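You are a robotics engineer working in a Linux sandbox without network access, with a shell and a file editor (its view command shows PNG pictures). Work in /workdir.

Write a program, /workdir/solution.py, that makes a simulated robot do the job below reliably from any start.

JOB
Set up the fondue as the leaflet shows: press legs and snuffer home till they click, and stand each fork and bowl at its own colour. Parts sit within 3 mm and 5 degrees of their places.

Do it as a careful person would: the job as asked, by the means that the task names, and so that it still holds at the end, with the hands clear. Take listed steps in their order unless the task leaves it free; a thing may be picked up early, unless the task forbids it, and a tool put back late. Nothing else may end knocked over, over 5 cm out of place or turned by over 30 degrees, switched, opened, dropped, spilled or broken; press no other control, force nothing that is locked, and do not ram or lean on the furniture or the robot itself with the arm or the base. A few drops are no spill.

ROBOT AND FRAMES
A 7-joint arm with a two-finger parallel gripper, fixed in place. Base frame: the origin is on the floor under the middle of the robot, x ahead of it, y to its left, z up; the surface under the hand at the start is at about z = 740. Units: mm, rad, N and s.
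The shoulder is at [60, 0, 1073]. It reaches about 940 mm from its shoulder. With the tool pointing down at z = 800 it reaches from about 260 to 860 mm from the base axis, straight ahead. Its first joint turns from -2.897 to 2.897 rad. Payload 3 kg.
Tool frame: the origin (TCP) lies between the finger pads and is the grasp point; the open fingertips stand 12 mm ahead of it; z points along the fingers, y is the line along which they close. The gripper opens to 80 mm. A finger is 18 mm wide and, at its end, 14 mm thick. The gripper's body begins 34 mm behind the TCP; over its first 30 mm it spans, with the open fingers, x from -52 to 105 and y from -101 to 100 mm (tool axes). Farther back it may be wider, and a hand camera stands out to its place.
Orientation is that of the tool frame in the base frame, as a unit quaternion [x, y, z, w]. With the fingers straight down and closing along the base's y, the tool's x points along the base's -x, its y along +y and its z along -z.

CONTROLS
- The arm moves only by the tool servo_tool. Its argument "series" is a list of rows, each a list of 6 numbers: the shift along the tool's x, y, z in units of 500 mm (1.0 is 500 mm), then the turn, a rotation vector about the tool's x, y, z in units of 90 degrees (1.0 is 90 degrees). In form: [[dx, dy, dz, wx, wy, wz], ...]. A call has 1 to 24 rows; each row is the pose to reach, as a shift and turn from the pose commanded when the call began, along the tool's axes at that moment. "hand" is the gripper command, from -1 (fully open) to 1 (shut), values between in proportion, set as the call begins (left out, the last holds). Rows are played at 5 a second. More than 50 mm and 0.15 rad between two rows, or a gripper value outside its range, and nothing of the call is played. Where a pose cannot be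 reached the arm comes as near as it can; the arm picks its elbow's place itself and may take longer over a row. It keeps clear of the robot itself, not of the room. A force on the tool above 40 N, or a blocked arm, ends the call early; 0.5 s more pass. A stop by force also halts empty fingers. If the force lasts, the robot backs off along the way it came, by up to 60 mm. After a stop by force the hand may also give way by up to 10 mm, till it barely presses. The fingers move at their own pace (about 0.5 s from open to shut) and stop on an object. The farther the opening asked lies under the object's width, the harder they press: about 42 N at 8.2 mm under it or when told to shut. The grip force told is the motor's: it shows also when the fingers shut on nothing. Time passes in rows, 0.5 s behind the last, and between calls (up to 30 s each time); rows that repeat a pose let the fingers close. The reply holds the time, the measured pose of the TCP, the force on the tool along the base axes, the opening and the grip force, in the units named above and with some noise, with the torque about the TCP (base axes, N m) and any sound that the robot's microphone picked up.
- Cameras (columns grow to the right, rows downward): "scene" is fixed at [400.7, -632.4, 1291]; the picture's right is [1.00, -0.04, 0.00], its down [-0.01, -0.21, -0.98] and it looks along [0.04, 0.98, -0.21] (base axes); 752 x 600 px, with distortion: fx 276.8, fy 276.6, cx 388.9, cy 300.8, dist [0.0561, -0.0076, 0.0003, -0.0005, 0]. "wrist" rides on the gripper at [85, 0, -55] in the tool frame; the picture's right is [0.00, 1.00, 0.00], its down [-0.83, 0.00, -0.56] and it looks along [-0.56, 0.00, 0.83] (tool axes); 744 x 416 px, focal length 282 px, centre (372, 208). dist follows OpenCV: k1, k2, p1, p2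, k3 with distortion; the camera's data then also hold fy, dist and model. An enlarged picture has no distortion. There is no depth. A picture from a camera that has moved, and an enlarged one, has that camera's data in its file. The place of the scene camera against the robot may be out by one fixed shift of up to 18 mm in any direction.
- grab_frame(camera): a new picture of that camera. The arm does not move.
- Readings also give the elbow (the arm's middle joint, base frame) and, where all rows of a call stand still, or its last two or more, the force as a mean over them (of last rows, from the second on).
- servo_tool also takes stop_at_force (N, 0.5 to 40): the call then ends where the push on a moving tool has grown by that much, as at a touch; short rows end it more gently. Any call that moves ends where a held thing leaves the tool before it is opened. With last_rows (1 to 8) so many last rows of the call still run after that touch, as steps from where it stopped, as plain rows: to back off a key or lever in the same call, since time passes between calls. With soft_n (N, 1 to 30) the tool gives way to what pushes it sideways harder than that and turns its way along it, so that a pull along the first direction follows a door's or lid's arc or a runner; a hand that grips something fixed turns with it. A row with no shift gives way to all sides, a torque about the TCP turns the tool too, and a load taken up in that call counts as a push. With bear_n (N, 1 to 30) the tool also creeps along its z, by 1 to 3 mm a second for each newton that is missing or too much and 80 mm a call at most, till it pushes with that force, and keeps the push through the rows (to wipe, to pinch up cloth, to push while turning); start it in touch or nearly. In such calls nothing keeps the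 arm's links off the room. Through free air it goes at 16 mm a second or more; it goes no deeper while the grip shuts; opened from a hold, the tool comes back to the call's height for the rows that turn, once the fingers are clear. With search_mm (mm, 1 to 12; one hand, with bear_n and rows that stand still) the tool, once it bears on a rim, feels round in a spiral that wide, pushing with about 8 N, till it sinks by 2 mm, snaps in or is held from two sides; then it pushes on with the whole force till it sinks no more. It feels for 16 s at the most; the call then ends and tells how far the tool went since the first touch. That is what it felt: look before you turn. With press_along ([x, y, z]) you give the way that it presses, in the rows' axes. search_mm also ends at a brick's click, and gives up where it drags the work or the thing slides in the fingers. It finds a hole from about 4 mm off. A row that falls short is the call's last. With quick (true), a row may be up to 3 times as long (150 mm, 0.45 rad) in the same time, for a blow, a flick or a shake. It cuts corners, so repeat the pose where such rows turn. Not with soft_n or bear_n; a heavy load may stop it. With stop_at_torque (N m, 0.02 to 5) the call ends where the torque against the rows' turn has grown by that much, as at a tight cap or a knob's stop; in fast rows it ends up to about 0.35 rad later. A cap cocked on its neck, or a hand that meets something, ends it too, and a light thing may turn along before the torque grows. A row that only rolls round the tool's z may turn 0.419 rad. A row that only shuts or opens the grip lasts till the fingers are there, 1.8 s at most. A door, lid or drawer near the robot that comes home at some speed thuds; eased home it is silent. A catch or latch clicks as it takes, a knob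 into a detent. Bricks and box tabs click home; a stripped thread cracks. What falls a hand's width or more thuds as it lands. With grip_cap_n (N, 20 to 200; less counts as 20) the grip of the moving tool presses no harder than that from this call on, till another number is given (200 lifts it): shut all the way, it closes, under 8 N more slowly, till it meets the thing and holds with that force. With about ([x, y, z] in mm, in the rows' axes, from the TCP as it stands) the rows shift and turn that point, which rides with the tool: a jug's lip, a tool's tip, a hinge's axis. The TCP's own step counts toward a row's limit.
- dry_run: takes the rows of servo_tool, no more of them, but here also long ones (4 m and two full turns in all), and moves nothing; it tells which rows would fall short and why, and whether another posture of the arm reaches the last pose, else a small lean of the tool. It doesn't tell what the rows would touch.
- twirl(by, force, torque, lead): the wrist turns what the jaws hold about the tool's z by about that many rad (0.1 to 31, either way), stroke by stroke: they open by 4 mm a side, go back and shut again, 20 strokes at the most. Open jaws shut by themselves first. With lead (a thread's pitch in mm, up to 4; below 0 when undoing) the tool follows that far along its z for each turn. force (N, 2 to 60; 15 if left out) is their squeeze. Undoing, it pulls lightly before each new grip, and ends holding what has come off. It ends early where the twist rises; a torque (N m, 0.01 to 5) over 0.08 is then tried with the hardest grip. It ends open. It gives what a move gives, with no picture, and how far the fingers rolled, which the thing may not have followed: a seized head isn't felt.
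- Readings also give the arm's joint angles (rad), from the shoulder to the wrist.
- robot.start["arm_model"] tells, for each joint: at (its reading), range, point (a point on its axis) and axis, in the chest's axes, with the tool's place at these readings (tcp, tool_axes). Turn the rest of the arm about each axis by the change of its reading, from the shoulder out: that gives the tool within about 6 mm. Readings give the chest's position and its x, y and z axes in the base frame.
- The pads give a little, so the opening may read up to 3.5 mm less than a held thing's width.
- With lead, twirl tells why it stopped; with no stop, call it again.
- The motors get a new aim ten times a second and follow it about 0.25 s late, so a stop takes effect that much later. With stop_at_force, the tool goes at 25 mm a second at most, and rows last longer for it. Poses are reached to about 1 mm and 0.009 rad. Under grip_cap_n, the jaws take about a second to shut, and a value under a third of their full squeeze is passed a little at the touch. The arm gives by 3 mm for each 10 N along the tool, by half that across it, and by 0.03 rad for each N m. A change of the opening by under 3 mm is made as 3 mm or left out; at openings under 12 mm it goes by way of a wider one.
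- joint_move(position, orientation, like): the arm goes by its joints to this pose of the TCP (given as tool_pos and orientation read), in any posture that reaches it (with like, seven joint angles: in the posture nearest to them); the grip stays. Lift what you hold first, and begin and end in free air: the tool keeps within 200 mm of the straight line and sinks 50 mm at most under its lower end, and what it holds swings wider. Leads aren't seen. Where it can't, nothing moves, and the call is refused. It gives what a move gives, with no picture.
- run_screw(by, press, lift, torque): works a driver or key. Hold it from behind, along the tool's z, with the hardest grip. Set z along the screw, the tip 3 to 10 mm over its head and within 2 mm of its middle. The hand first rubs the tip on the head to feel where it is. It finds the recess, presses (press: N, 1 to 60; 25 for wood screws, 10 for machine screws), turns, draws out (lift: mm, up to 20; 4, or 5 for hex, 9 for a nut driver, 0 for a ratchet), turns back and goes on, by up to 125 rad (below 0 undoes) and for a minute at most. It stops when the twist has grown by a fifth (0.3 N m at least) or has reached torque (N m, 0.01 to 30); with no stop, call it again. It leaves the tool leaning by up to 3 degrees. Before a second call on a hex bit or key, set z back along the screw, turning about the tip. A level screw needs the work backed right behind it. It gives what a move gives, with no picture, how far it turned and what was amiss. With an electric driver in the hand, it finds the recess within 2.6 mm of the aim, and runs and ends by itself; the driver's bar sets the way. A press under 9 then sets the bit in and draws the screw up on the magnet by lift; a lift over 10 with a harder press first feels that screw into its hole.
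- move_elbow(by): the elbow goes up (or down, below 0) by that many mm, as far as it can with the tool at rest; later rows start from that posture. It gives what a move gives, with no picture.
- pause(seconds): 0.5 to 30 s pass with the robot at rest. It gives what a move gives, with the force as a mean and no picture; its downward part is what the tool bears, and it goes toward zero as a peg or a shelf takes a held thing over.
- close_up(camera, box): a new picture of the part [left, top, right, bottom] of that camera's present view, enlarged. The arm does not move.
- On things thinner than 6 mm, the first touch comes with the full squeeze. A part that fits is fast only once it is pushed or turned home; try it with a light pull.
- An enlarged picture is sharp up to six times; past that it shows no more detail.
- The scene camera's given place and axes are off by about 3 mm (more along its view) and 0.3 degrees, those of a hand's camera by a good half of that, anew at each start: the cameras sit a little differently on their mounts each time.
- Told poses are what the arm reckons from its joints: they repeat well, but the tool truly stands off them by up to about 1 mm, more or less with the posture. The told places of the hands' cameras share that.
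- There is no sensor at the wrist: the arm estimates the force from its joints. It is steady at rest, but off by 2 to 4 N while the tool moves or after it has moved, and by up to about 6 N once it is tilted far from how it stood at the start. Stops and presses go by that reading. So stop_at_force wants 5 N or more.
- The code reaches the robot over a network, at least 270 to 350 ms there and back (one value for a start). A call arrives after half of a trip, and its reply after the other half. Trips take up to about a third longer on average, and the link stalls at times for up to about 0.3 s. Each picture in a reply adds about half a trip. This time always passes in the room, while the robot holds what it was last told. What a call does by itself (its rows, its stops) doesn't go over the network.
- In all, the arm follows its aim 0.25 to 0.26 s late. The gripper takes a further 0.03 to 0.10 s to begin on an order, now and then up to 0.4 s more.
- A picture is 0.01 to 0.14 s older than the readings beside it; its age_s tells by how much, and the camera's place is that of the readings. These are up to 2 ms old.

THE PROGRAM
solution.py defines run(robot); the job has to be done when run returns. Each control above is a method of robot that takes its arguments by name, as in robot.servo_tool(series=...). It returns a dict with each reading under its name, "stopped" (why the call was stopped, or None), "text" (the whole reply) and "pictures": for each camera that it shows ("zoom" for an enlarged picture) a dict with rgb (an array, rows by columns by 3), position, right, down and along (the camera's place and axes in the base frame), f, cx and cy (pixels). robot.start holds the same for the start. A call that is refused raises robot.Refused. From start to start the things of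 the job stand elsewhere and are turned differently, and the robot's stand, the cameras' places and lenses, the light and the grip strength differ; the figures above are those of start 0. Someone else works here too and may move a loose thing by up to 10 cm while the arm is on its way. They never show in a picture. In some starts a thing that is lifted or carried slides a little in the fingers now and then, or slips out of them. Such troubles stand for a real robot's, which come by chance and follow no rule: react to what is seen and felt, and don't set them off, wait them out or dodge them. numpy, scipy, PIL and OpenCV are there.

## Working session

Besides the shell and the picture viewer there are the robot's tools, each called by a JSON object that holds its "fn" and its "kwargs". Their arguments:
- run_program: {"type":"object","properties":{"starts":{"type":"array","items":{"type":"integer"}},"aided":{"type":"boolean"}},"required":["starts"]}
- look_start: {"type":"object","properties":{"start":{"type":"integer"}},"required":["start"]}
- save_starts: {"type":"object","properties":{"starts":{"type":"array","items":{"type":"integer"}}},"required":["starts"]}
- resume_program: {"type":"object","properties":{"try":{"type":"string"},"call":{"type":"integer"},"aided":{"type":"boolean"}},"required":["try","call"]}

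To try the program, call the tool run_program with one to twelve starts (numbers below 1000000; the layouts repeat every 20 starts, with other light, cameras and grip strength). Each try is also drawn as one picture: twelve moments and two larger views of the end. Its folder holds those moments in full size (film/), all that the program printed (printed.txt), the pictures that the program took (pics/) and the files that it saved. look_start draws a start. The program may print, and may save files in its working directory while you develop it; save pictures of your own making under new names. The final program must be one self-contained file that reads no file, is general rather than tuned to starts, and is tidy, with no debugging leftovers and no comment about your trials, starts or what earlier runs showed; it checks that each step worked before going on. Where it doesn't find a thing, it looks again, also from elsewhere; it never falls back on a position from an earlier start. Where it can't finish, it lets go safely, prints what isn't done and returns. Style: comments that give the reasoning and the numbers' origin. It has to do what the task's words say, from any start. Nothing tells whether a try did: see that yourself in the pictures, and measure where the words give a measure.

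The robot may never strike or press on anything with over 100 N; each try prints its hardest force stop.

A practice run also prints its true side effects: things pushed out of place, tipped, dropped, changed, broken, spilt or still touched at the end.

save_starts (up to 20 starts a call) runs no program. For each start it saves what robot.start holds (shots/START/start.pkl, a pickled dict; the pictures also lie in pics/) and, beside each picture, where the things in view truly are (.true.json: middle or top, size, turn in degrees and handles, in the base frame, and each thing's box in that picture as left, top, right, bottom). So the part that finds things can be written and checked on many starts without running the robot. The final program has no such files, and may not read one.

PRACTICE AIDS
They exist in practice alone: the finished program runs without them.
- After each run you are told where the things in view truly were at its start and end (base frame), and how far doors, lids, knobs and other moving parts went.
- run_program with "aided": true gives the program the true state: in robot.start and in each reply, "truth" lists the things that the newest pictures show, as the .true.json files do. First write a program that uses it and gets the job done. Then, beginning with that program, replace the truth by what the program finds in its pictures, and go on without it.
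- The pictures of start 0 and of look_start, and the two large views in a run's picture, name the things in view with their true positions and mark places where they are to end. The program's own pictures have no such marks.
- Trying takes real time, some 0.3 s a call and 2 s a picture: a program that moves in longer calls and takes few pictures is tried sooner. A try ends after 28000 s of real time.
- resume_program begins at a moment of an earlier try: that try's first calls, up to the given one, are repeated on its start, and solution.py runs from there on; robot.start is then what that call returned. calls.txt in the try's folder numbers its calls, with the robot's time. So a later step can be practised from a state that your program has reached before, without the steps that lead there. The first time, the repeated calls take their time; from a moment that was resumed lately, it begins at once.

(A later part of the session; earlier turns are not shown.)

```bash
cd /workdir; cat src/f_job.py
```

```text
# ---------------------------------------------------------------------------------------------
# The job
# ---------------------------------------------------------------------------------------------

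HOVER = 70  # from this far above a grip, the part is in the middle of the wrist camera's picture
HIGH = TABLE + 380  # joint moves sink 50 mm at most, and the leaflet's top is 280 over the table
JUMP = 1.0  # the cost of changing the arm's posture
AWKWARD = 10  # a plan that costs more than this comes very near a joint's limit or another thing

# tool: its pose in the part's frame; pick, place: the tool at both ends; way: the carry between
# (empty for righting a fork); relay: whether it ends on a tray instead of at the seat.
Plan = namedtuple("Plan", "cost grip tool pick way place relay", defaults=[None] * 6)


def course(plan):
    return [plan.pick, *plan.way, plan.place]


def leave(part, grip):
    """How far the hand rises until its fingertips, at most 15 mm under the TCP, clear the part."""
    return part.shape.height - grip.tool[2, 3] + 25


def load(part, tool, gap):
    """The hand and the part in it, as points in the tool frame."""
    return np.vstack([HAND, finger_points(gap), carried(inv(tool), part.shape.hull)])


def across_points(tool):
    """Whether the fingers close within 12 degrees of a fork's y axis."""
    return abs(tool[0, 1]) < 0.2


class Job:
    def __init__(self, robot):
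        self.arm = Arm(robot)
        self.chain, self.scene = self.arm.chain, Scene(self.arm.chain.shoulder)
        self.board = self.scene.board
        self.held = None  # the pose of the part in the fingers, in the tool frame
        self.taken_from = None  # that part's pose when it was taken
        self.way_back = []  # the carry that led to where the hand is, reversed
        self.trim = 0.0  # how far towards the tool's x a fork has to seem to lean to be plumb

    # -- Getting about -------------------------------------------------------------------------

    def staging(self, T):
        """A pose high over T, at a distance from the shoulder where the arm has postures to
        choose from."""
        out = (carried(T, (0, 0, -207)) - self.chain.shoulder) * (1, 1, 0)
        return at_height(shifted(T, unit(out) * np.clip(norm(out), 400, 560) - out), HIGH)

    def arrival(self, relief, start, onward=(), shunned=()):
        """The cost of coming to start in a posture that lasts through the onward poses, and the
        joint move (pose, posture) that is needed for it, if any."""
        def way_from(T):
            return [T, *relief.travel(T, start), *onward]

        def allowed(q):
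            return np.all([np.ones(len(q)), *(norm(q - old, axis=1) > 0.4 for old in shunned)], 0)

        chain, now, cost = self.chain, self.arm.joints[None], np.inf
        if allowed(now)[0]:
            cost = strain(chain.follow(now, way_from(self.arm.aim), relief)[1])[0]
        if cost > JUMP:
            # Postures that suit the way's end are followed backwards to its beginning.
            way = way_from(self.staging(start))
            q, slack = chain.postures(way[-1][None], 64, relief, varied=True)
            q, least = chain.follow(q, way[::-1], relief)
            q = q[(slack >= 0) & (least >= 0) & allowed(q)]
            if len(q):
                # Postures far from the joints' middles tend to leave no way on afterwards.
                costs = (JUMP + strain(chain.follow(q, way, relief)[1])
                         + 0.03 * abs(q - now).sum(1) + 0.15 * abs(q[:, 0]))
                if costs.min() < cost:
                    return costs.min(), (way[0], q[costs.argmin()])
        return cost, None

    def ascend(self, relief):
        """Up into free air, since joint moves don't heed the room. Close to the shoulder the
        present posture may not get there straight: it steps aside, or goes back as it came."""
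        arm, here, back = self.arm, self.arm.aim, self.way_back
        self.way_back = []
        down = tool_pose(here[:3, 3], bearing(here[:3, 1]) - 90 * DEG)
        axis = pose(self.chain.shoulder)
        asides = [self.staging(axis @ spin(a) @ inv(axis) @ T)
                  for T in (here, down) for a in (0, 0.4, -0.4, 0.8, -0.8)]
        for top in (HIGH,) if back else (HIGH, HIGH - 50, HIGH - 100):
            for aside in (*asides, here):
                way = relief.travel(here, at_height(aside, top))
                if (self.chain.follow(arm.joints[None], [here, *way], relief)[1][0] >= 0
                        and arm.reaches(way)):
                    return arm.travel(way)
        if not back:
            raise Mishap("the arm finds no way up")
        arm.travel(back)
        return self.ascend(relief)

    def go(self, goal, onward=()):
        """Takes the empty hand to goal. The robot's own dry run has the last word on a way; and a
        joint move may be refused, or end in another posture than was asked."""
        arm, relief, shunned = self.arm, self.scene.relief(), []
        for _ in range(6):
            cost, jump = self.arrival(relief, goal, onward, shunned)
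            if np.isinf(cost):
                break
            if jump:
                self.ascend(relief)
                try:
                    arm.jump(*jump)
                except arm.robot.Refused:
                    shunned.append(jump[1])
                    continue
            way = relief.travel(arm.aim, goal)
            slack = self.chain.follow(arm.joints[None], [arm.aim, *way, *onward], relief)[1]
            if strain(slack)[0] < cost + 2 and arm.reaches([*way, *onward]):
                self.way_back = []
                return arm.travel(way)
            shunned += [arm.joints, jump[1]] if jump else [arm.joints]
        raise Mishap("the arm finds no posture for it")

    def pose_costs(self, relief, poses, gap, floor=TRAY):
        """For each tool pose, what it costs in room for the hand and in strain on the arm."""
        costs = relief.tightness(poses, gap, floor)
        # The fingers close about level, and point down or sideways.
        costs[(abs(poses[:, 2, 1]) > 0.3) | (poses[:, 2, 2] > -0.15)] = np.inf
        free = np.isfinite(costs)
        if free.any():
            slack = self.chain.postures(poses[free], 8, relief)[1].reshape(-1, 8).max(1)
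            costs[free] += 0.5 * strain(slack)
        return costs

    def look_at(self, target, distance, facing=None, tilt=-20):
        """Points the wrist camera at the target, if possible from this distance, towards this
        bearing and with this tilt of the tool in degrees (at -34 it looks straight down)."""
        relief, poses, costs = self.scene.relief(), [], []
        for a in np.arange(0, 360, 15) * DEG:
            for change in (0, -12, 12, 24):
                T = tool_pose(target, a, (tilt + change) * DEG)
                # A little before the picture's middle, as the fingers hide its far side.
                poses.append(shifted(T, target - carried(T @ self.arm.mount,
                                                         (0, -0.12 * distance, distance))))
                costs.append(abs(change) / 20 + (0.4 * apart(T, self.arm.aim)[1] if facing is None
                                                 else 2 * abs(wrapped(a - facing))))
        poses = np.array(poses)
        costs, best = costs + self.pose_costs(relief, poses, 80), (np.inf, 0)
        for i in np.argsort(costs)[:10]:
            if costs[i] < best[0]:
                best = min(best, (costs[i] + self.arrival(relief, poses[i])[0], i))
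        if best[0] > AWKWARD and distance < 380:
            return self.look_at(target, distance + 60, facing, tilt)
        if np.isinf(best[0]):
            raise Mishap("there is no place to look from")
        return self.go(poses[best[1]])

    # -- Finding things ------------------------------------------------------------------------

    def board_in(self, view):
        """The board's pose, or None: first its round edge, then the turn at which the rest fits."""
        ahead = view.eye + view.camera[:3, 2] * (TABLE - view.eye[2]) / view.camera[2, 2]
        best = (None, 1.2 * MATCH)
        for T in sweep(view, BOARD_EDGE, [pose(UP * TABLE)], ahead, 400, 4, 3):
            T = max((T @ spin(a * DEG) for a in range(0, 360, 3)),
                    key=lambda T: scores(view, BOARD, T, stacked(grid(8, 2.7)), 2.7).max())
            best = max(best, self.scene.refined([view], self.board, T, ROUGH), key=lambda f: f[1])
        return best[0]

    def find_board(self):
        """Looks from where the arm stands, then from high up in a fan of directions."""
        for degrees in (None, 25, 0, 50, -25, 75, -50):
            if degrees is not None:
                a = degrees * DEG
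                T = tool_pose(self.chain.shoulder * (1, 1, 0) + 450 * heading(a) + UP * HIGH,
                              a, -12 * DEG)
                with suppress(self.arm.robot.Refused):
                    self.arm.jump(T, (a, -0.2, 0, 2.1, 0, 0.9, 0))
            self.board.pose = self.board_in(self.arm.view())
            if self.board.pose is not None:
                return
        raise Mishap("the board is nowhere to be seen")

    def look_at_board(self, side=0):
        self.look_at(self.board.middle + UP * 60, 300, bearing(self.board.pose[:3, 1]) + side)

    def find_board_again(self):
        for side in (0, 1, -1):
            self.look_at_board(side)
            view = self.arm.view()
            if self.see_base(view, self.board) > MATCH:
                return
            if (T := self.board_in(view)) is not None:
                self.scene.shift(self.board, T)

    def study_board(self):
        """Views from four sides give the camera's mount, the board's pose and its colours. They
        are taken anew if the board is moved between them."""
        ahead = bearing(self.board.pose[:3, 1])
        for _ in range(3):
            views = []
            for side, tilt in ((0, -32), (75, -8), (0, 8), (-75, -8)):
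                self.look_at(self.board.middle, 250, ahead + side * DEG, tilt)
                views.append(self.arm.view())
            self.board.pose, value = self.scene.refined(views, self.board, self.board.pose, ROUGH)
            if min(value, self.see_base(views[0], self.board)) > 0.7 * MATCH:
                break
            self.find_board_again()
        self.board.pose, self.arm.mount = calibrated(views, self.board.pose, self.arm.told_mount)
        self.arm.cast = colour_cast(views, self.board.pose)
        for view in views:
            view.cast = self.arm.cast
        tubes = places_by_colour(views, self.board.pose, TUBES, np.vstack(
            [circle(0, 0, 75, 7.2, 8)[0], np.outer((50, 56, 62), UP)]), FORK_COLOURS)
        coasters = places_by_colour(views, self.board.pose, COASTERS,
                                    circle(0, 0, 25, 31.2, 24)[0], BOWL_COLOURS)
        self.scene.parts = make_parts(self.board, tubes, coasters)

    def pick_out(self, view, part, centre, reach, anyhow):
        """The part's pose, or None, and the view that shows it. Up to three doubtful matches are
        enlarged and searched again, which tells the part from a rim or a shadow."""
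        doubts = []
        for T, value in self.scene.candidates(view, part, centre, reach, anyhow):
            if value > SURE:
                return T, view
            place = carried(T, part.shape.probe)
            if value > MATCH / 2 and len(doubts) < 3 and all(norm(place - d) > 20 for d in doubts):
                doubts.append(place)
                enlarged = self.arm.view(np.vstack([carried(T, part.shape.hull),
                                                    circle(*place, 50, 8)[0]]))
                found = self.scene.candidates(enlarged, part, place, 28, anyhow)
                if found and found[0][1] > 1.1 * MATCH:
                    return found[0][0], enlarged
        return None, view

    def hunt(self, parts, centre, reach, anyhow=False):
        """Looks over a round patch, from one side after another, until the parts are found. Gives
        the view that showed the last of them."""
        centre, facing = np.r_[centre[:2], self.board.pose[2, 3] + CLUTTER], None
        for _ in range(2 if anyhow else 3):
            self.look_at(centre, 1.5 * reach, facing)
            facing, whole = bearing(-self.arm.tool[:3, 0]) + 120 * DEG, self.arm.view()
            for part in [part for part in parts if part.pose is None]:
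                part.pose, view = self.pick_out(whole, part, centre, reach, anyhow)
                part.untouched = not anyhow
                if part.pose is not None and part.untouched and part.packed is LEG_IN_CUP:
                    self.scene.fittings.append(Thing("cup", CUP, part.pose))
            if all(part.pose is not None for part in parts):
                break
        return view

    def survey(self):
        """The parts lie on two trays, one on either side of the board."""
        stove, table_ware = self.scene.parts[:8], self.scene.parts[8:]
        for parts, side in ((table_ware[::-1], -1), (stove[::-1], 1)):
            self.hunt(parts, carried(self.board.pose, (310 * side, -20, 0)), 220)
        self.scene.floor_spots = [part.pose for part in stove if part.pose is not None
                                  and part.shape in (BURNER, SNUFFER, POT)]
        # The legs are all alike: the nearest is taken first, which frees the others.
        legs = [part for part in stove if part.shape is LEG and part.pose is not None]
        for leg, T in zip(legs, sorted((leg.pose for leg in legs), key=lambda T: norm(T[:2, 3]))):
            leg.pose = T

    def find(self, part):
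        """Looks for a part that was moved or dropped: near its last place, then everywhere; in
        each patch first resting as it was laid out, then in any way."""
        patches = [(carried(self.board.pose, (x, y, 0)), 190) for x, y in (
            (250, -60), (-250, -60), (400, 80), (-400, 80), (0, 0))]
        if part.last_pose is not None:
            last = carried(part.last_pose, part.shape.probe)
            patches = [(last, 135), *sorted(patches, key=lambda patch: norm(patch[0] - last))]
            if norm(last[:2] - self.scene.seat(part)[:2, 3]) < 30:
                part.pose = self.scene.seat(part, part.last_pose)
                with suppress(Mishap):
                    self.look_at(part.middle, 190, tilt=-8)
                    self.check(part, lambda part: False)
                    part.last_pose = None
                    return True
        part.pose, part.disproved = None, []
        for (centre, reach), anyhow in product(patches, (False, True)):
            for _ in range(3):
                with suppress(Mishap):
                    view = self.hunt([part], centre, reach, anyhow)
                    if part.pose is not None and self.confirm(part, view):
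                        part.last_pose = None
                        return True
                if part.pose is None:
< truncated lines 287-481 >
...            self.scene.things(part)))

    def see_base(self, view, base):
        """Measures a thing that carries others anew, since even the board slides under a few
        newtons, and gives the score."""
        T, value = self.scene.refined([view], base, base.pose, (1.5, 1.5, 0.4, 1e-4, 1e-4, 0.004))
        if value > 0.7 * MATCH:
            self.scene.shift(base, T)
        return value

    def align(self, part, offset):
        """Brings the part to this offset from its seat. Part and seat are measured in the same
        picture, so most of the arm's and the camera's errors cancel."""
        arm, scene = self.arm, self.scene
        for _ in range(4):
            part.pose = arm.tool @ self.held
            around = carried(scene.seat(part), circle(0, 0, part.entry, 25, 8)[0])
            view = arm.view(np.vstack([part.hull, around]))
            # A shiny leg mirrors the board under it, and then scores below a usual match.
            if self.see_held(view, part) < MATCH and self.see_slid(part) < 0.6 * MATCH:
                raise Mishap("it can't be made out in the fingers")
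            if self.see_base(view, part.base) < MATCH / 2:
                raise SeatLost("its seat is not where it was")
            goal = shifted(scene.seat(part, part.pose), offset)
            distance, angle = apart(part.pose, at_height(goal, part.pose[2, 3]))
            arm.correct(goal @ inv(self.held), 0.55, self.held[:3, 3])
            if distance < 3 and angle < 2 * DEG:
                return

    def put(self, part):
        """Feels the part down into its seat and presses it home if it is one that clicks. Its foot
        is measured worst along the line of sight, so further tries aim nearer and farther."""
        arm = self.arm

        def above():
            return (arm.tool @ self.held)[2, 3] - self.scene.seat(part)[2, 3]

        for aside in (0, 1.3, -1.3, 0):
            self.align(part, UP * (part.entry + 10) + aside * np.cross(arm.tool[:3, 1], UP))
            clicks = arm.clicks
            # The arm gives 2 mm before it feels 7 N, so the aim lies under the seat.
            touched = arm.lower(above() + 6, 2)
            if part.clicks and above() < part.entry - 1.5:
                for force in (20, 33):
                    if arm.clicks == clicks:
                        arm.lower(above() + 18, 2, force)
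            part.clicked = arm.clicks > clicks
            if part.clicked if part.clicks else touched and above() < 3:
                return
            if touched and above() < part.entry - 20:
                # So deep in its tube, a fork meets only the floor: it has slid down in the fingers.
                self.held = inv(arm.tool) @ shifted(arm.tool @ self.held, -above() * UP)
                return
            arm.rise(part.entry + 10 - above(), 10)
        raise Mishap("it does not go into its seat")

    def tip_over(self, part):
        """A fork that is let go from the side nearly always topples onto its tube's rim, across
        the line through its two points. A little lean chooses the side with more room."""
        foot = at_height(self.arm.tool @ self.held, self.scene.seat(part)[2, 3] + 0.5)
        tops = np.array([carried(fork.pose if self.in_tube(fork) else self.scene.seat(fork),
                                 UP * 210) for fork in self.scene.forks if fork is not part])
        goal = max((foot @ pose(axes=turn((angle * DEG, 0, 0))) for angle in (-2, 2)),
                   key=lambda T: norm(tops - carried(T, UP * 210), axis=1).min())
        self.arm.move([goal @ inv(self.held)], 4)

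    def centre_fork(self, part, plan):
        """Lifts a fork that is held by its end off the tube's floor, and holds it plumb in the
        tube's middle. From its end, only its place across the gap can be seen well."""
        arm, like = self.arm, plan.place @ inv(plan.tool)
        arm.rise(2)
        for angle in (0.012, 0.0035, 0.0035, 0.0035):
            goal = shifted(self.scene.seat(part, like), UP * 1.5)
            goal[:3, :3] = turn(-self.trim * arm.tool[:3, 1]) @ goal[:3, :3]
            arm.correct(goal @ inv(self.held), 0.8, self.held[:3, 3], angle)
            part.pose = arm.tool @ self.held
            view = arm.view(part.hull)
            self.see_base(view, self.board)
            like = part.pose = self.scene.refined(
                [view], part, part.pose, (0.1, 0.4, 0.5, 0.01, 1e-3, 1e-3), frame=view.tool)[0]
            self.held = inv(view.tool) @ part.pose
            if (norm((part.pose - self.scene.seat(part))[:2, 3]) < 1.2
                    and norm((arm.tool @ self.held - goal)[:3, 2]) < 0.0035):
                break

    def followed_pad(self, part):
        """Opens the fingers in two steps. Gives the direction in which the fork leans after a pad,
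        or None if it stays clear of both."""
        arm = self.arm
        for opening in (17, 22):
            if abs(arm.gap - opening) > 2:
                arm.fingers(opening)
            if not self.seen_at_seat(part, [self.seat_view(part)]):
                raise Lost("it is not between the fingers")
            x, y, _ = carried(inv(arm.tool) @ part.pose, UP * 201)
            if abs(y) > (arm.gap - 12) / 2 - 0.8 and abs(x) < 8:
                return np.sign(y) * unit(arm.tool[:3, 1] * (1, 1, 0))
        return None

    def balance(self, part):
        """A toppled fork leans by 6 degrees, more than the task allows. It stays on its points
        only within some 0.3 degrees of plumb, and only if it is set down: a fall of 1 mm rocks it
        over. If it follows a pad when they open, the hand shifts to over its points, and the pads
        close to 1 mm more than its handle, which stands it up again. Along the pads its lean is
        known only to some 0.3 degrees, so each fall that way shifts the next aim the other way."""
        arm = self.arm
        arm.move([shifted(arm.aim, (self.scene.seat(part) - part.pose)[2, 3] * UP - 0.8 * UP)], 1)
        self.let_go(part, 17)
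        side = self.followed_pad(part)
        for _ in range(12):
            if side is not None:
                past_points = (arm.tool[:3, 3] - part.pose[:3, 3]) @ side
                arm.play([shifted(arm.aim, -side * np.clip(past_points, 0.6, 2))] * 2,
                         hand=hand_for(13))
                side = self.followed_pad(part)
        fall = part.pose[:3, 2] @ arm.tool[:3, 0]
        if abs(fall) > DEG:
            self.trim = np.clip(self.trim - np.sign(fall) * 0.12 * DEG, -0.6 * DEG, 0.6 * DEG)

    def let_go(self, part, opening):
        part.pose, self.held = self.arm.tool @ self.held, None
        self.arm.fingers(opening)

    def withdraw(self, part, plan):
        self.arm.rise(leave(part, plan.grip), 15)
        self.way_back = plan.way[::-1]
        if np.isfinite(self.scene.relief().tightness(self.arm.tool[None], 80)[0]):
            self.arm.fingers(80)

    def is_home(self, part):
        """Within the task's 3 mm and 5 degrees, less what a measurement may be off. The probe,
        high on a fork's handle, tells one that stands from one that rests on its tube's rim."""
        seat, points = self.scene.seat(part, part.pose), [part.shape.middle, part.shape.probe]
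        return (norm(carried(part.pose, points) - carried(seat, points), axis=1).max() < 2.7
                and apart(part.pose, seat)[1] < 4.5 * DEG)

    def in_tube(self, part):
        if part.pose is None or part not in self.scene.forks:
            return False
        off = part.pose[:3, 3] - self.scene.seat(part)[:3, 3]
        return norm(off[:2]) < 9 and off[2] < part.entry and lean(part.pose) < 0.2

    def seat_view(self, part):
        """A picture of the part's seat, with room for a fork that leans."""
        around = carried(self.scene.seat(part), circle(0, 0, part.shape.height, 25, 8)[0])
        return self.arm.view(np.vstack([part.hull, around]))

    def seen_at_seat(self, part, views):
        """Whether the views show the part on its seat, well or askew. If so, notes its pose."""
        if part.base is self.board:
            self.see_base(views[-1], self.board)
        seat = self.scene.seat(part, part.pose)
        T, value = self.scene.refined(views, part, seat, part.play,
                                      frame=pose(carried(seat, part.pivot)))
        if value > MATCH:
            part.pose = T
        return value > MATCH

    def check(self, part, suffices):
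        """Looks at the part on its seat; where one view leaves doubt, a second one decides."""
        first = self.seat_view(part)
        if self.seen_at_seat(part, [first]) and (suffices(part) or self.in_tube(part)):
            return suffices(part)
        self.look_at(part.middle, 190, bearing(first.camera[:3, 2]) + 90 * DEG, -8)
        if not self.seen_at_seat(part, [first, self.seat_view(part)]):
            raise Lost("it is not at its seat")
        return suffices(part)

    def set_down(self, part, height, opening):
        """Lowers the tool to about this height, until the part stands, and lets go."""
        self.arm.lower(max(self.arm.aim[2, 3] - height, 0) + 10, 3)
        self.let_go(part, opening)

    def take_back(self, part, plan):
        """A part that is still held goes back the way it came, unless it stands in its tube."""
        arm = self.arm
        part.pose = arm.tool @ self.held
        if self.in_tube(part) or not plan.way:
            return self.let_go(part, plan.grip.opening)
        way = [plan.way[0], *subdivided(plan.way, 30, 0.12)]
        start = self.taken_from @ inv(self.held)
        back = way[np.argmin([apart(T, arm.aim)[0] for T in way])::-1]
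        height = max(arm.aim[2, 3], way[0][2, 3] + start[2, 3] - plan.pick[2, 3])
        with suppress(Mishap):
            arm.move([at_height(arm.aim, height)], 15)
            arm.move([at_height(T, height) for T in (*back, start)], 30)
            arm.correct(at_height(start, height), 0.55)
        return self.set_down(part, start[2, 3], plan.grip.opening)

    def recover(self, part, plan, mishap):
        """Leaves the hand empty and clear after a mishap."""
        arm = self.arm
        if self.held is not None and arm.gap > 0.8:
            with suppress(Mishap):
                self.take_back(part, plan)
        if self.held is not None:
            part.pose, self.held = arm.tool @ self.held, None
            part.lose()
        if isinstance(mishap, Lost):
            part.lose()
        if plan.grip:
            part.failed_picks.append(plan.pick)
            with suppress(Mishap):
                arm.fingers(max(plan.grip.opening, arm.gap))
                arm.rise(HOVER, 15)
                arm.fingers(80)
        if isinstance(mishap, SeatLost):
            with suppress(Mishap):
                self.find_board_again()
            self.review([other for other in part.needs if other is part.base])

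    def place(self, part, plan):
        """From the grip to where the plan ends, and lets go there."""
        if plan.way:
            self.bring(part, plan)
            if plan.relay:
                return self.set_down(part, plan.place[2, 3], plan.grip.opening)
            self.put(part)
        else:
            self.centre_fork(part, plan)
            if across_points(plan.tool):
                return self.balance(part)
        if part in self.scene.forks:
            self.tip_over(part)
        return self.let_go(part, plan.grip.width + 8)

    def install(self, part, suffices):
        """Goes through the cycle until the part's pose suffices. One that clicks has to have been
        heard, however well it seems to sit. One whose support isn't set up is left out."""
        for _ in range(10 if self.in_tube(part) else 6):
            plan = Plan(np.inf)
            try:
                if not all(other.done for other in part.needs):
                    return False
                if part.pose is None and not self.find(part):
                    return False
                if suffices(part) and (part.clicked or not part.clicks):
                    return True
                plan = (self.righting_plan(part) if self.in_tube(part)
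                        else self.plan(part, self.scene.seat(part)))
                if plan.cost > AWKWARD:
                    plan = self.relay(part, plan.cost - 3) or plan
                if not plan.grip:
                    print(f"{part.name}: no grip takes it to its seat")
                    part.lose()  # it gets a new look in the next round
                    return False
                self.take(part, plan)
                if plan.way:
                    plan = self.lift(part, plan)
                self.place(part, plan)
                self.withdraw(part, plan)
                if not plan.relay and self.check(part, suffices):
                    return True
            except (Mishap, self.arm.robot.Refused) as mishap:
                print(f"{part.name}: {mishap}")
                self.recover(part, plan, mishap)
        return False

    def review(self, parts):
        """Later work may have toppled a fork or nudged another part, so they are checked again
        from above. The hand ends there, clear of everything."""
        for part in parts:
            if part.done:
                try:
                    self.look_at_board()
                    part.done = self.check(part, self.is_home)
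                except (Mishap, self.arm.robot.Refused):
                    part.lose()

    def work_through(self, parts, suffices):
        for part in parts:
            if not part.done:
                part.done = self.install(part, suffices) and self.is_home(part)

    def finish(self):
        """Each step of the leaflet gets further rounds before the next one begins. All forks go
        into their tubes before any is righted, the last one first, as it has the most room."""
        stove, forks, bowls = self.scene.parts[:8], self.scene.forks, self.scene.parts[14:]
        for _ in range(3):
            for parts in [stove] * 2 + [forks] * 3 + [bowls] * 2:
                if all(part.done for part in parts):
                    continue
                if parts is forks:
                    self.work_through(forks, self.in_tube)
                    self.work_through(forks[::-1], self.is_home)
                    self.review(forks)
                else:
                    self.work_through(parts, self.is_home)
            self.review([*bowls, *forks, stove[-1]])
            if all(part.done for part in self.scene.parts):
                return


def run(robot):
    job = Job(robot)
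    try:
        job.find_board()
        job.study_board()
        job.survey()
        job.finish()
    except (Mishap, robot.Refused) as mishap:
        print(f"Stopped: {mishap}")
    missing = [part.name for part in job.scene.parts if not part.done]
    if missing or not job.scene.parts:
        print("Not set up:", ", ".join(missing) or "anything")
    else:
        print("The fondue is set up.")
```

```bash
cd /workdir; sed -n 285,484p src/f_job.py
```

```text
                        return True
                if part.pose is None:
                    break
                part.disproved.append(part.middle)
                part.pose = None
        print(f"{part.name}: it is nowhere to be seen")
        return False

    def confirm(self, part, first):
        """A second view, across the first, gives the part's height and tilt, or disproves it."""
        self.look_at(part.middle, 190, bearing(first.camera[:3, 2]) + 90 * DEG, -8)
        views = [first, self.arm.view(np.vstack([part.hull - 20 * UP, part.hull + 20 * UP]))]
        ray = unit(part.middle - first.eye)
        across = unit(np.cross(ray, first.camera[:3, 0]))
        T, value = self.scene.refined(
            views, part, part.pose, (1.5, 1.5, 10, 0.1, 0.1, 0.05), part.loose,
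            pose(carried(part.pose, part.shape.probe), np.c_[across, np.cross(ray, across), ray]))
        if part.untouched:
            level = self.scene.refined(views, part, part.pose, LEVEL, part.loose)
            part.untouched = level[1] > value - 0.05
            T, value = level if part.untouched else (T, value)
        if value > MATCH:
            part.pose = T
        return value > MATCH

    # -- One part's cycle ----------------------------------------------------------------------

    def plan(self, part, target):
        """The cheapest grip, turn at the start and turn at the target, with the carry between."""
        relief, best = self.scene.relief(part), Plan(np.inf)
        floor = min(TRAY, part.hull[:, 2].min() - self.board.pose[2, 3])
        for grip in sorted(part.grips, key=lambda grip: grip.cost):
            if grip.cost > best.cost - 0.3:
                break
            picks, places = (T @ part.spins @ grip.tool for T in (part.pose, target))
            costs = self.pose_costs(relief, picks, grip.opening, floor)
            if np.isinf(costs).all():
                continue
            costs += [0.1 * apart(T, self.arm.aim)[1]
                      + sum(apart(T, old)[1] < 0.4 for old in part.failed_picks) for T in picks]
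            cosines = (np.einsum("iab,jab->ij", picks[:, :3, :3], places[:, :3, :3]) - 1) / 2
            costs = (costs[:, None] + self.pose_costs(relief, places, grip.width + 8)
                     + grip.cost + 0.3 * np.arccos(np.clip(cosines, -1, 1)))
            cloud = load(part, grip.tool, grip.width)
            for trial in range(16):
                i, j = np.unravel_index(costs.argmin(), costs.shape)
                if not costs[i, j] < best.cost - 0.3 or (trial > 5 and best.grip):
                    break
                carries = relief.carries(picks[i], places[j], cloud, leave(part, grip))
                for effort, way in carries[:4]:
                    if costs[i, j] + effort < best.cost - 0.3:
                        plan = Plan(0, grip, part.spins[i] @ grip.tool, picks[i], way, places[j])
                        cost = (costs[i, j] + effort + self.arrival(
                            relief, shifted(plan.pick, UP * HOVER), course(plan))[0])
                        if cost < best.cost:
                            best = plan._replace(cost=cost)
                near = [np.cos(2 * np.pi * (np.arange(part.folds) - k) / part.folds) > 0.85
                        for k in (i, j)]
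                costs[np.ix_(*near)] = np.inf
        return best

    def replan(self, part, plan):
        """The carry from here on, and its end, for a part that has slid in the fingers."""
        arm, relief, tool = self.arm, self.scene.relief(part), inv(self.held)
        places = plan.place @ inv(plan.tool) @ part.spins @ tool
        costs = (self.pose_costs(relief, places, plan.grip.width + 8)
                 + [3 * apart(T, plan.place)[1] for T in places])
        for place in places[np.argsort(costs)[:min(np.isfinite(costs).sum(), 10)]]:
            for _, way in relief.carries(arm.aim, place, load(part, tool, arm.gap),
                                         leave(part, plan.grip)):
                if self.chain.follow(arm.joints[None], [arm.aim, *way, place], relief)[1][0] >= 0:
                    return plan._replace(tool=tool, way=way, place=place)
        raise Mishap("it has slid too far in the fingers")

    def relay(self, part, bound):
        """A plan for setting the part down where another has left room, if that carry and the one
        from there to the seat both cost less than bound."""
        now, spots = part.pose, []
        for spot in self.scene.vacant_spots(part):
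            part.pose = spot
            spots.append((self.plan(part, self.scene.seat(part)).cost, spot))
        part.pose = now
        for cost, spot in sorted(spots, key=lambda option: option[0]):
            if cost < bound:
                plan = self.plan(part, spot)
                if plan.cost < bound:
                    return plan._replace(relay=True)
        return None

    def righting_plan(self, part):
        """A grip from above on the end of a fork in its tube, best across the line through its
        points. Where a neighbour leaves no room for that, another grip serves to turn that line
        along the row of tubes, so that the fork can lean across the row."""
        relief, best = self.scene.relief(part), Plan(np.inf)
        if lean(part.pose) > 5.6 * DEG:  # it can lean so far only across that line
            part.pose = part.pose @ spin(wrapped(bearing(part.pose[2]) + 90 * DEG, np.pi))
        seat = self.scene.seat(part, part.pose)
        outwards = bearing(seat[:3, :3].T @ (seat[:3, 3] - self.board.middle))
        turned = seat @ spin(wrapped(outwards + 90 * DEG, np.pi))
        for angle in np.add.outer((0, 10, -10, 45, -45, 90), (0, 180)).ravel() * DEG:
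            tool = tool_pose(UP * 201, angle)
            grip = Grip(abs(np.sin(angle)) * 6 if across_points(tool) else 6, tool, 12, 24)
            pick, place = part.pose @ tool, (seat if across_points(tool) else turned) @ tool
            hidden = ~in_sight(carried(seat, np.outer(range(60, 210, 10), UP)),
                               carried(place, CAMERA), self.scene.things(part))
            cost = (grip.cost + 0.1 * apart(pick, self.arm.aim)[1] + 3 * hidden.mean()
                    + self.pose_costs(relief, np.array([pick, place]), grip.opening).sum())
            if cost < best.cost:
                cost += self.arrival(relief, shifted(pick, UP * HOVER), [pick, place])[0]
            if cost < best.cost:
                best = Plan(cost, grip, tool, pick, [], place)
        return best

    def take(self, part, plan):
        """Looks from above and again from between the fingers, since it may have been moved. So
        may a neighbour, into the hand's way."""
        arm, views = self.arm, []

        def seen(shape, doubt, least, enlarged=False):
            views.append(arm.view(part.hull if enlarged else None))
            if self.in_tube(part):
                return self.seen_at_seat(part, views)
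            T, value = self.scene.refined(
                views, part, part.pose, doubt * np.array(LEVEL if part.untouched else ASKEW),
                LEG_IN_CUP if part.untouched and part.shape is LEG else shape)
            part.pose = T if value > least else part.pose
            return value > least or not enlarged and seen(shape, doubt, 0.9 * least, True)

        self.go(shifted(plan.pick, UP * HOVER), course(plan))
        if not seen(part.shape, 1, MATCH):
            raise Lost("it is not where it was")
        if not part.failed_picks and (other := self.scene.gone(views[0], plan.pick[:3, 3])):
            other.lose()
            self.find(other)
            raise Mishap(f"the {other.name} beside it has been moved")
        arm.correct(shifted(part.pose @ plan.tool, UP * HOVER), 1.2)
        for by, pace in ((HOVER - 25, 15), (25, 3)):
            goal = arm.aim[2, 3] - by
            if arm.lower(by, pace, hand=hand_for(plan.grip.opening)):
                if arm.aim[2, 3] - goal > 7 or by > 25:
                    raise Lost("the fingers met something")
                arm.rise(1)
        if not seen(part.in_hand, 0.5, 0.7 * MATCH):
            raise Lost("it is not between the fingers")
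        arm.correct(at_height(part.pose @ plan.tool, arm.tool[2, 3]), 0.9)
        self.pinch(part, plan)

    def pinch(self, part, plan):
        arm = self.arm
        arm.fingers(0)
        if not -4 < arm.gap - plan.grip.width < 2 or arm.gap < 0.8:
            raise Lost(f"the fingers closed to {arm.gap:.0f} mm")
        # The fingers centre the part between them.
        self.held, self.taken_from = inv(arm.tool) @ part.pose, part.pose
        self.held[1, 3] -= (self.held @ plan.tool)[1, 3]
        part.untouched = part.clicked = False

    def lift(self, part, plan):
        """Rises to the carry's height, and gives the plan that suits the part as it then hangs."""
        arm, before = self.arm, carried(self.held, part.shape.hull)
        arm.move([at_height(arm.aim, plan.way[0][2, 3])], 15)
        self.see_slid(part)
        if norm(carried(self.held, part.shape.hull) - before, axis=1).max() > 6:
            plan = self.replan(part, plan)
            arm.move(plan.way[:1], 15)
        return plan

    def bring(self, part, plan):
        """Up, across and down are separate calls, because the arm cuts corners within one."""
        arm = self.arm
        arm.move(plan.way[1:], 30)
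        above = arm.aim[2, 3] - plan.place[2, 3] - part.entry - 12
        if above > 4 and arm.lower(above, 10):
            arm.rise(8)

    def see_held(self, view, part, guesses=()):
        """Measures how the part sits in the fingers, and gives the score. Their pads fix it across
        the gap; along them it may have slid and pitched, but that has to match clearly better to
        be believed. With guesses, a slide is all that is looked for."""
        others, frame, shape = self.scene.things(part), view.tool, part.in_hand
        close, wide = (1, 0.4, 1, 0.01, 0.015, 0.01), (3, 0.5, 4, 0.03, 0.06, 0.04)
        found = [match([view], shape, frame @ self.held, close, others, frame),
                 *(match([view], shape, T, wide, others, frame)
                   for T in (frame @ self.held, *guesses))]
        values = np.array([score(view, shape, T, others) for T in found])
        best = (values - [0.08 + 0.004 * apart(T, found[0])[0] if i else 0
                          for i, T in enumerate(found)]).argmax()
        if values[best] > 0.8 * MATCH and (best or not guesses):
            self.held = inv(frame) @ found[best]
        part.pose = frame @ self.held
        return values[best]

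    def see_slid(self, part):
        """As see_held, but in a whole picture, which shows the part however far it has slid."""
        view = self.arm.view()
        return self.see_held(view, part, slides(view, part.in_hand, view.tool @ self.held,
                                                self.scene.things(part)))

    def see_base(self, view, base):
        """Measures a thing that carries others anew, since even the board slides under a few
```

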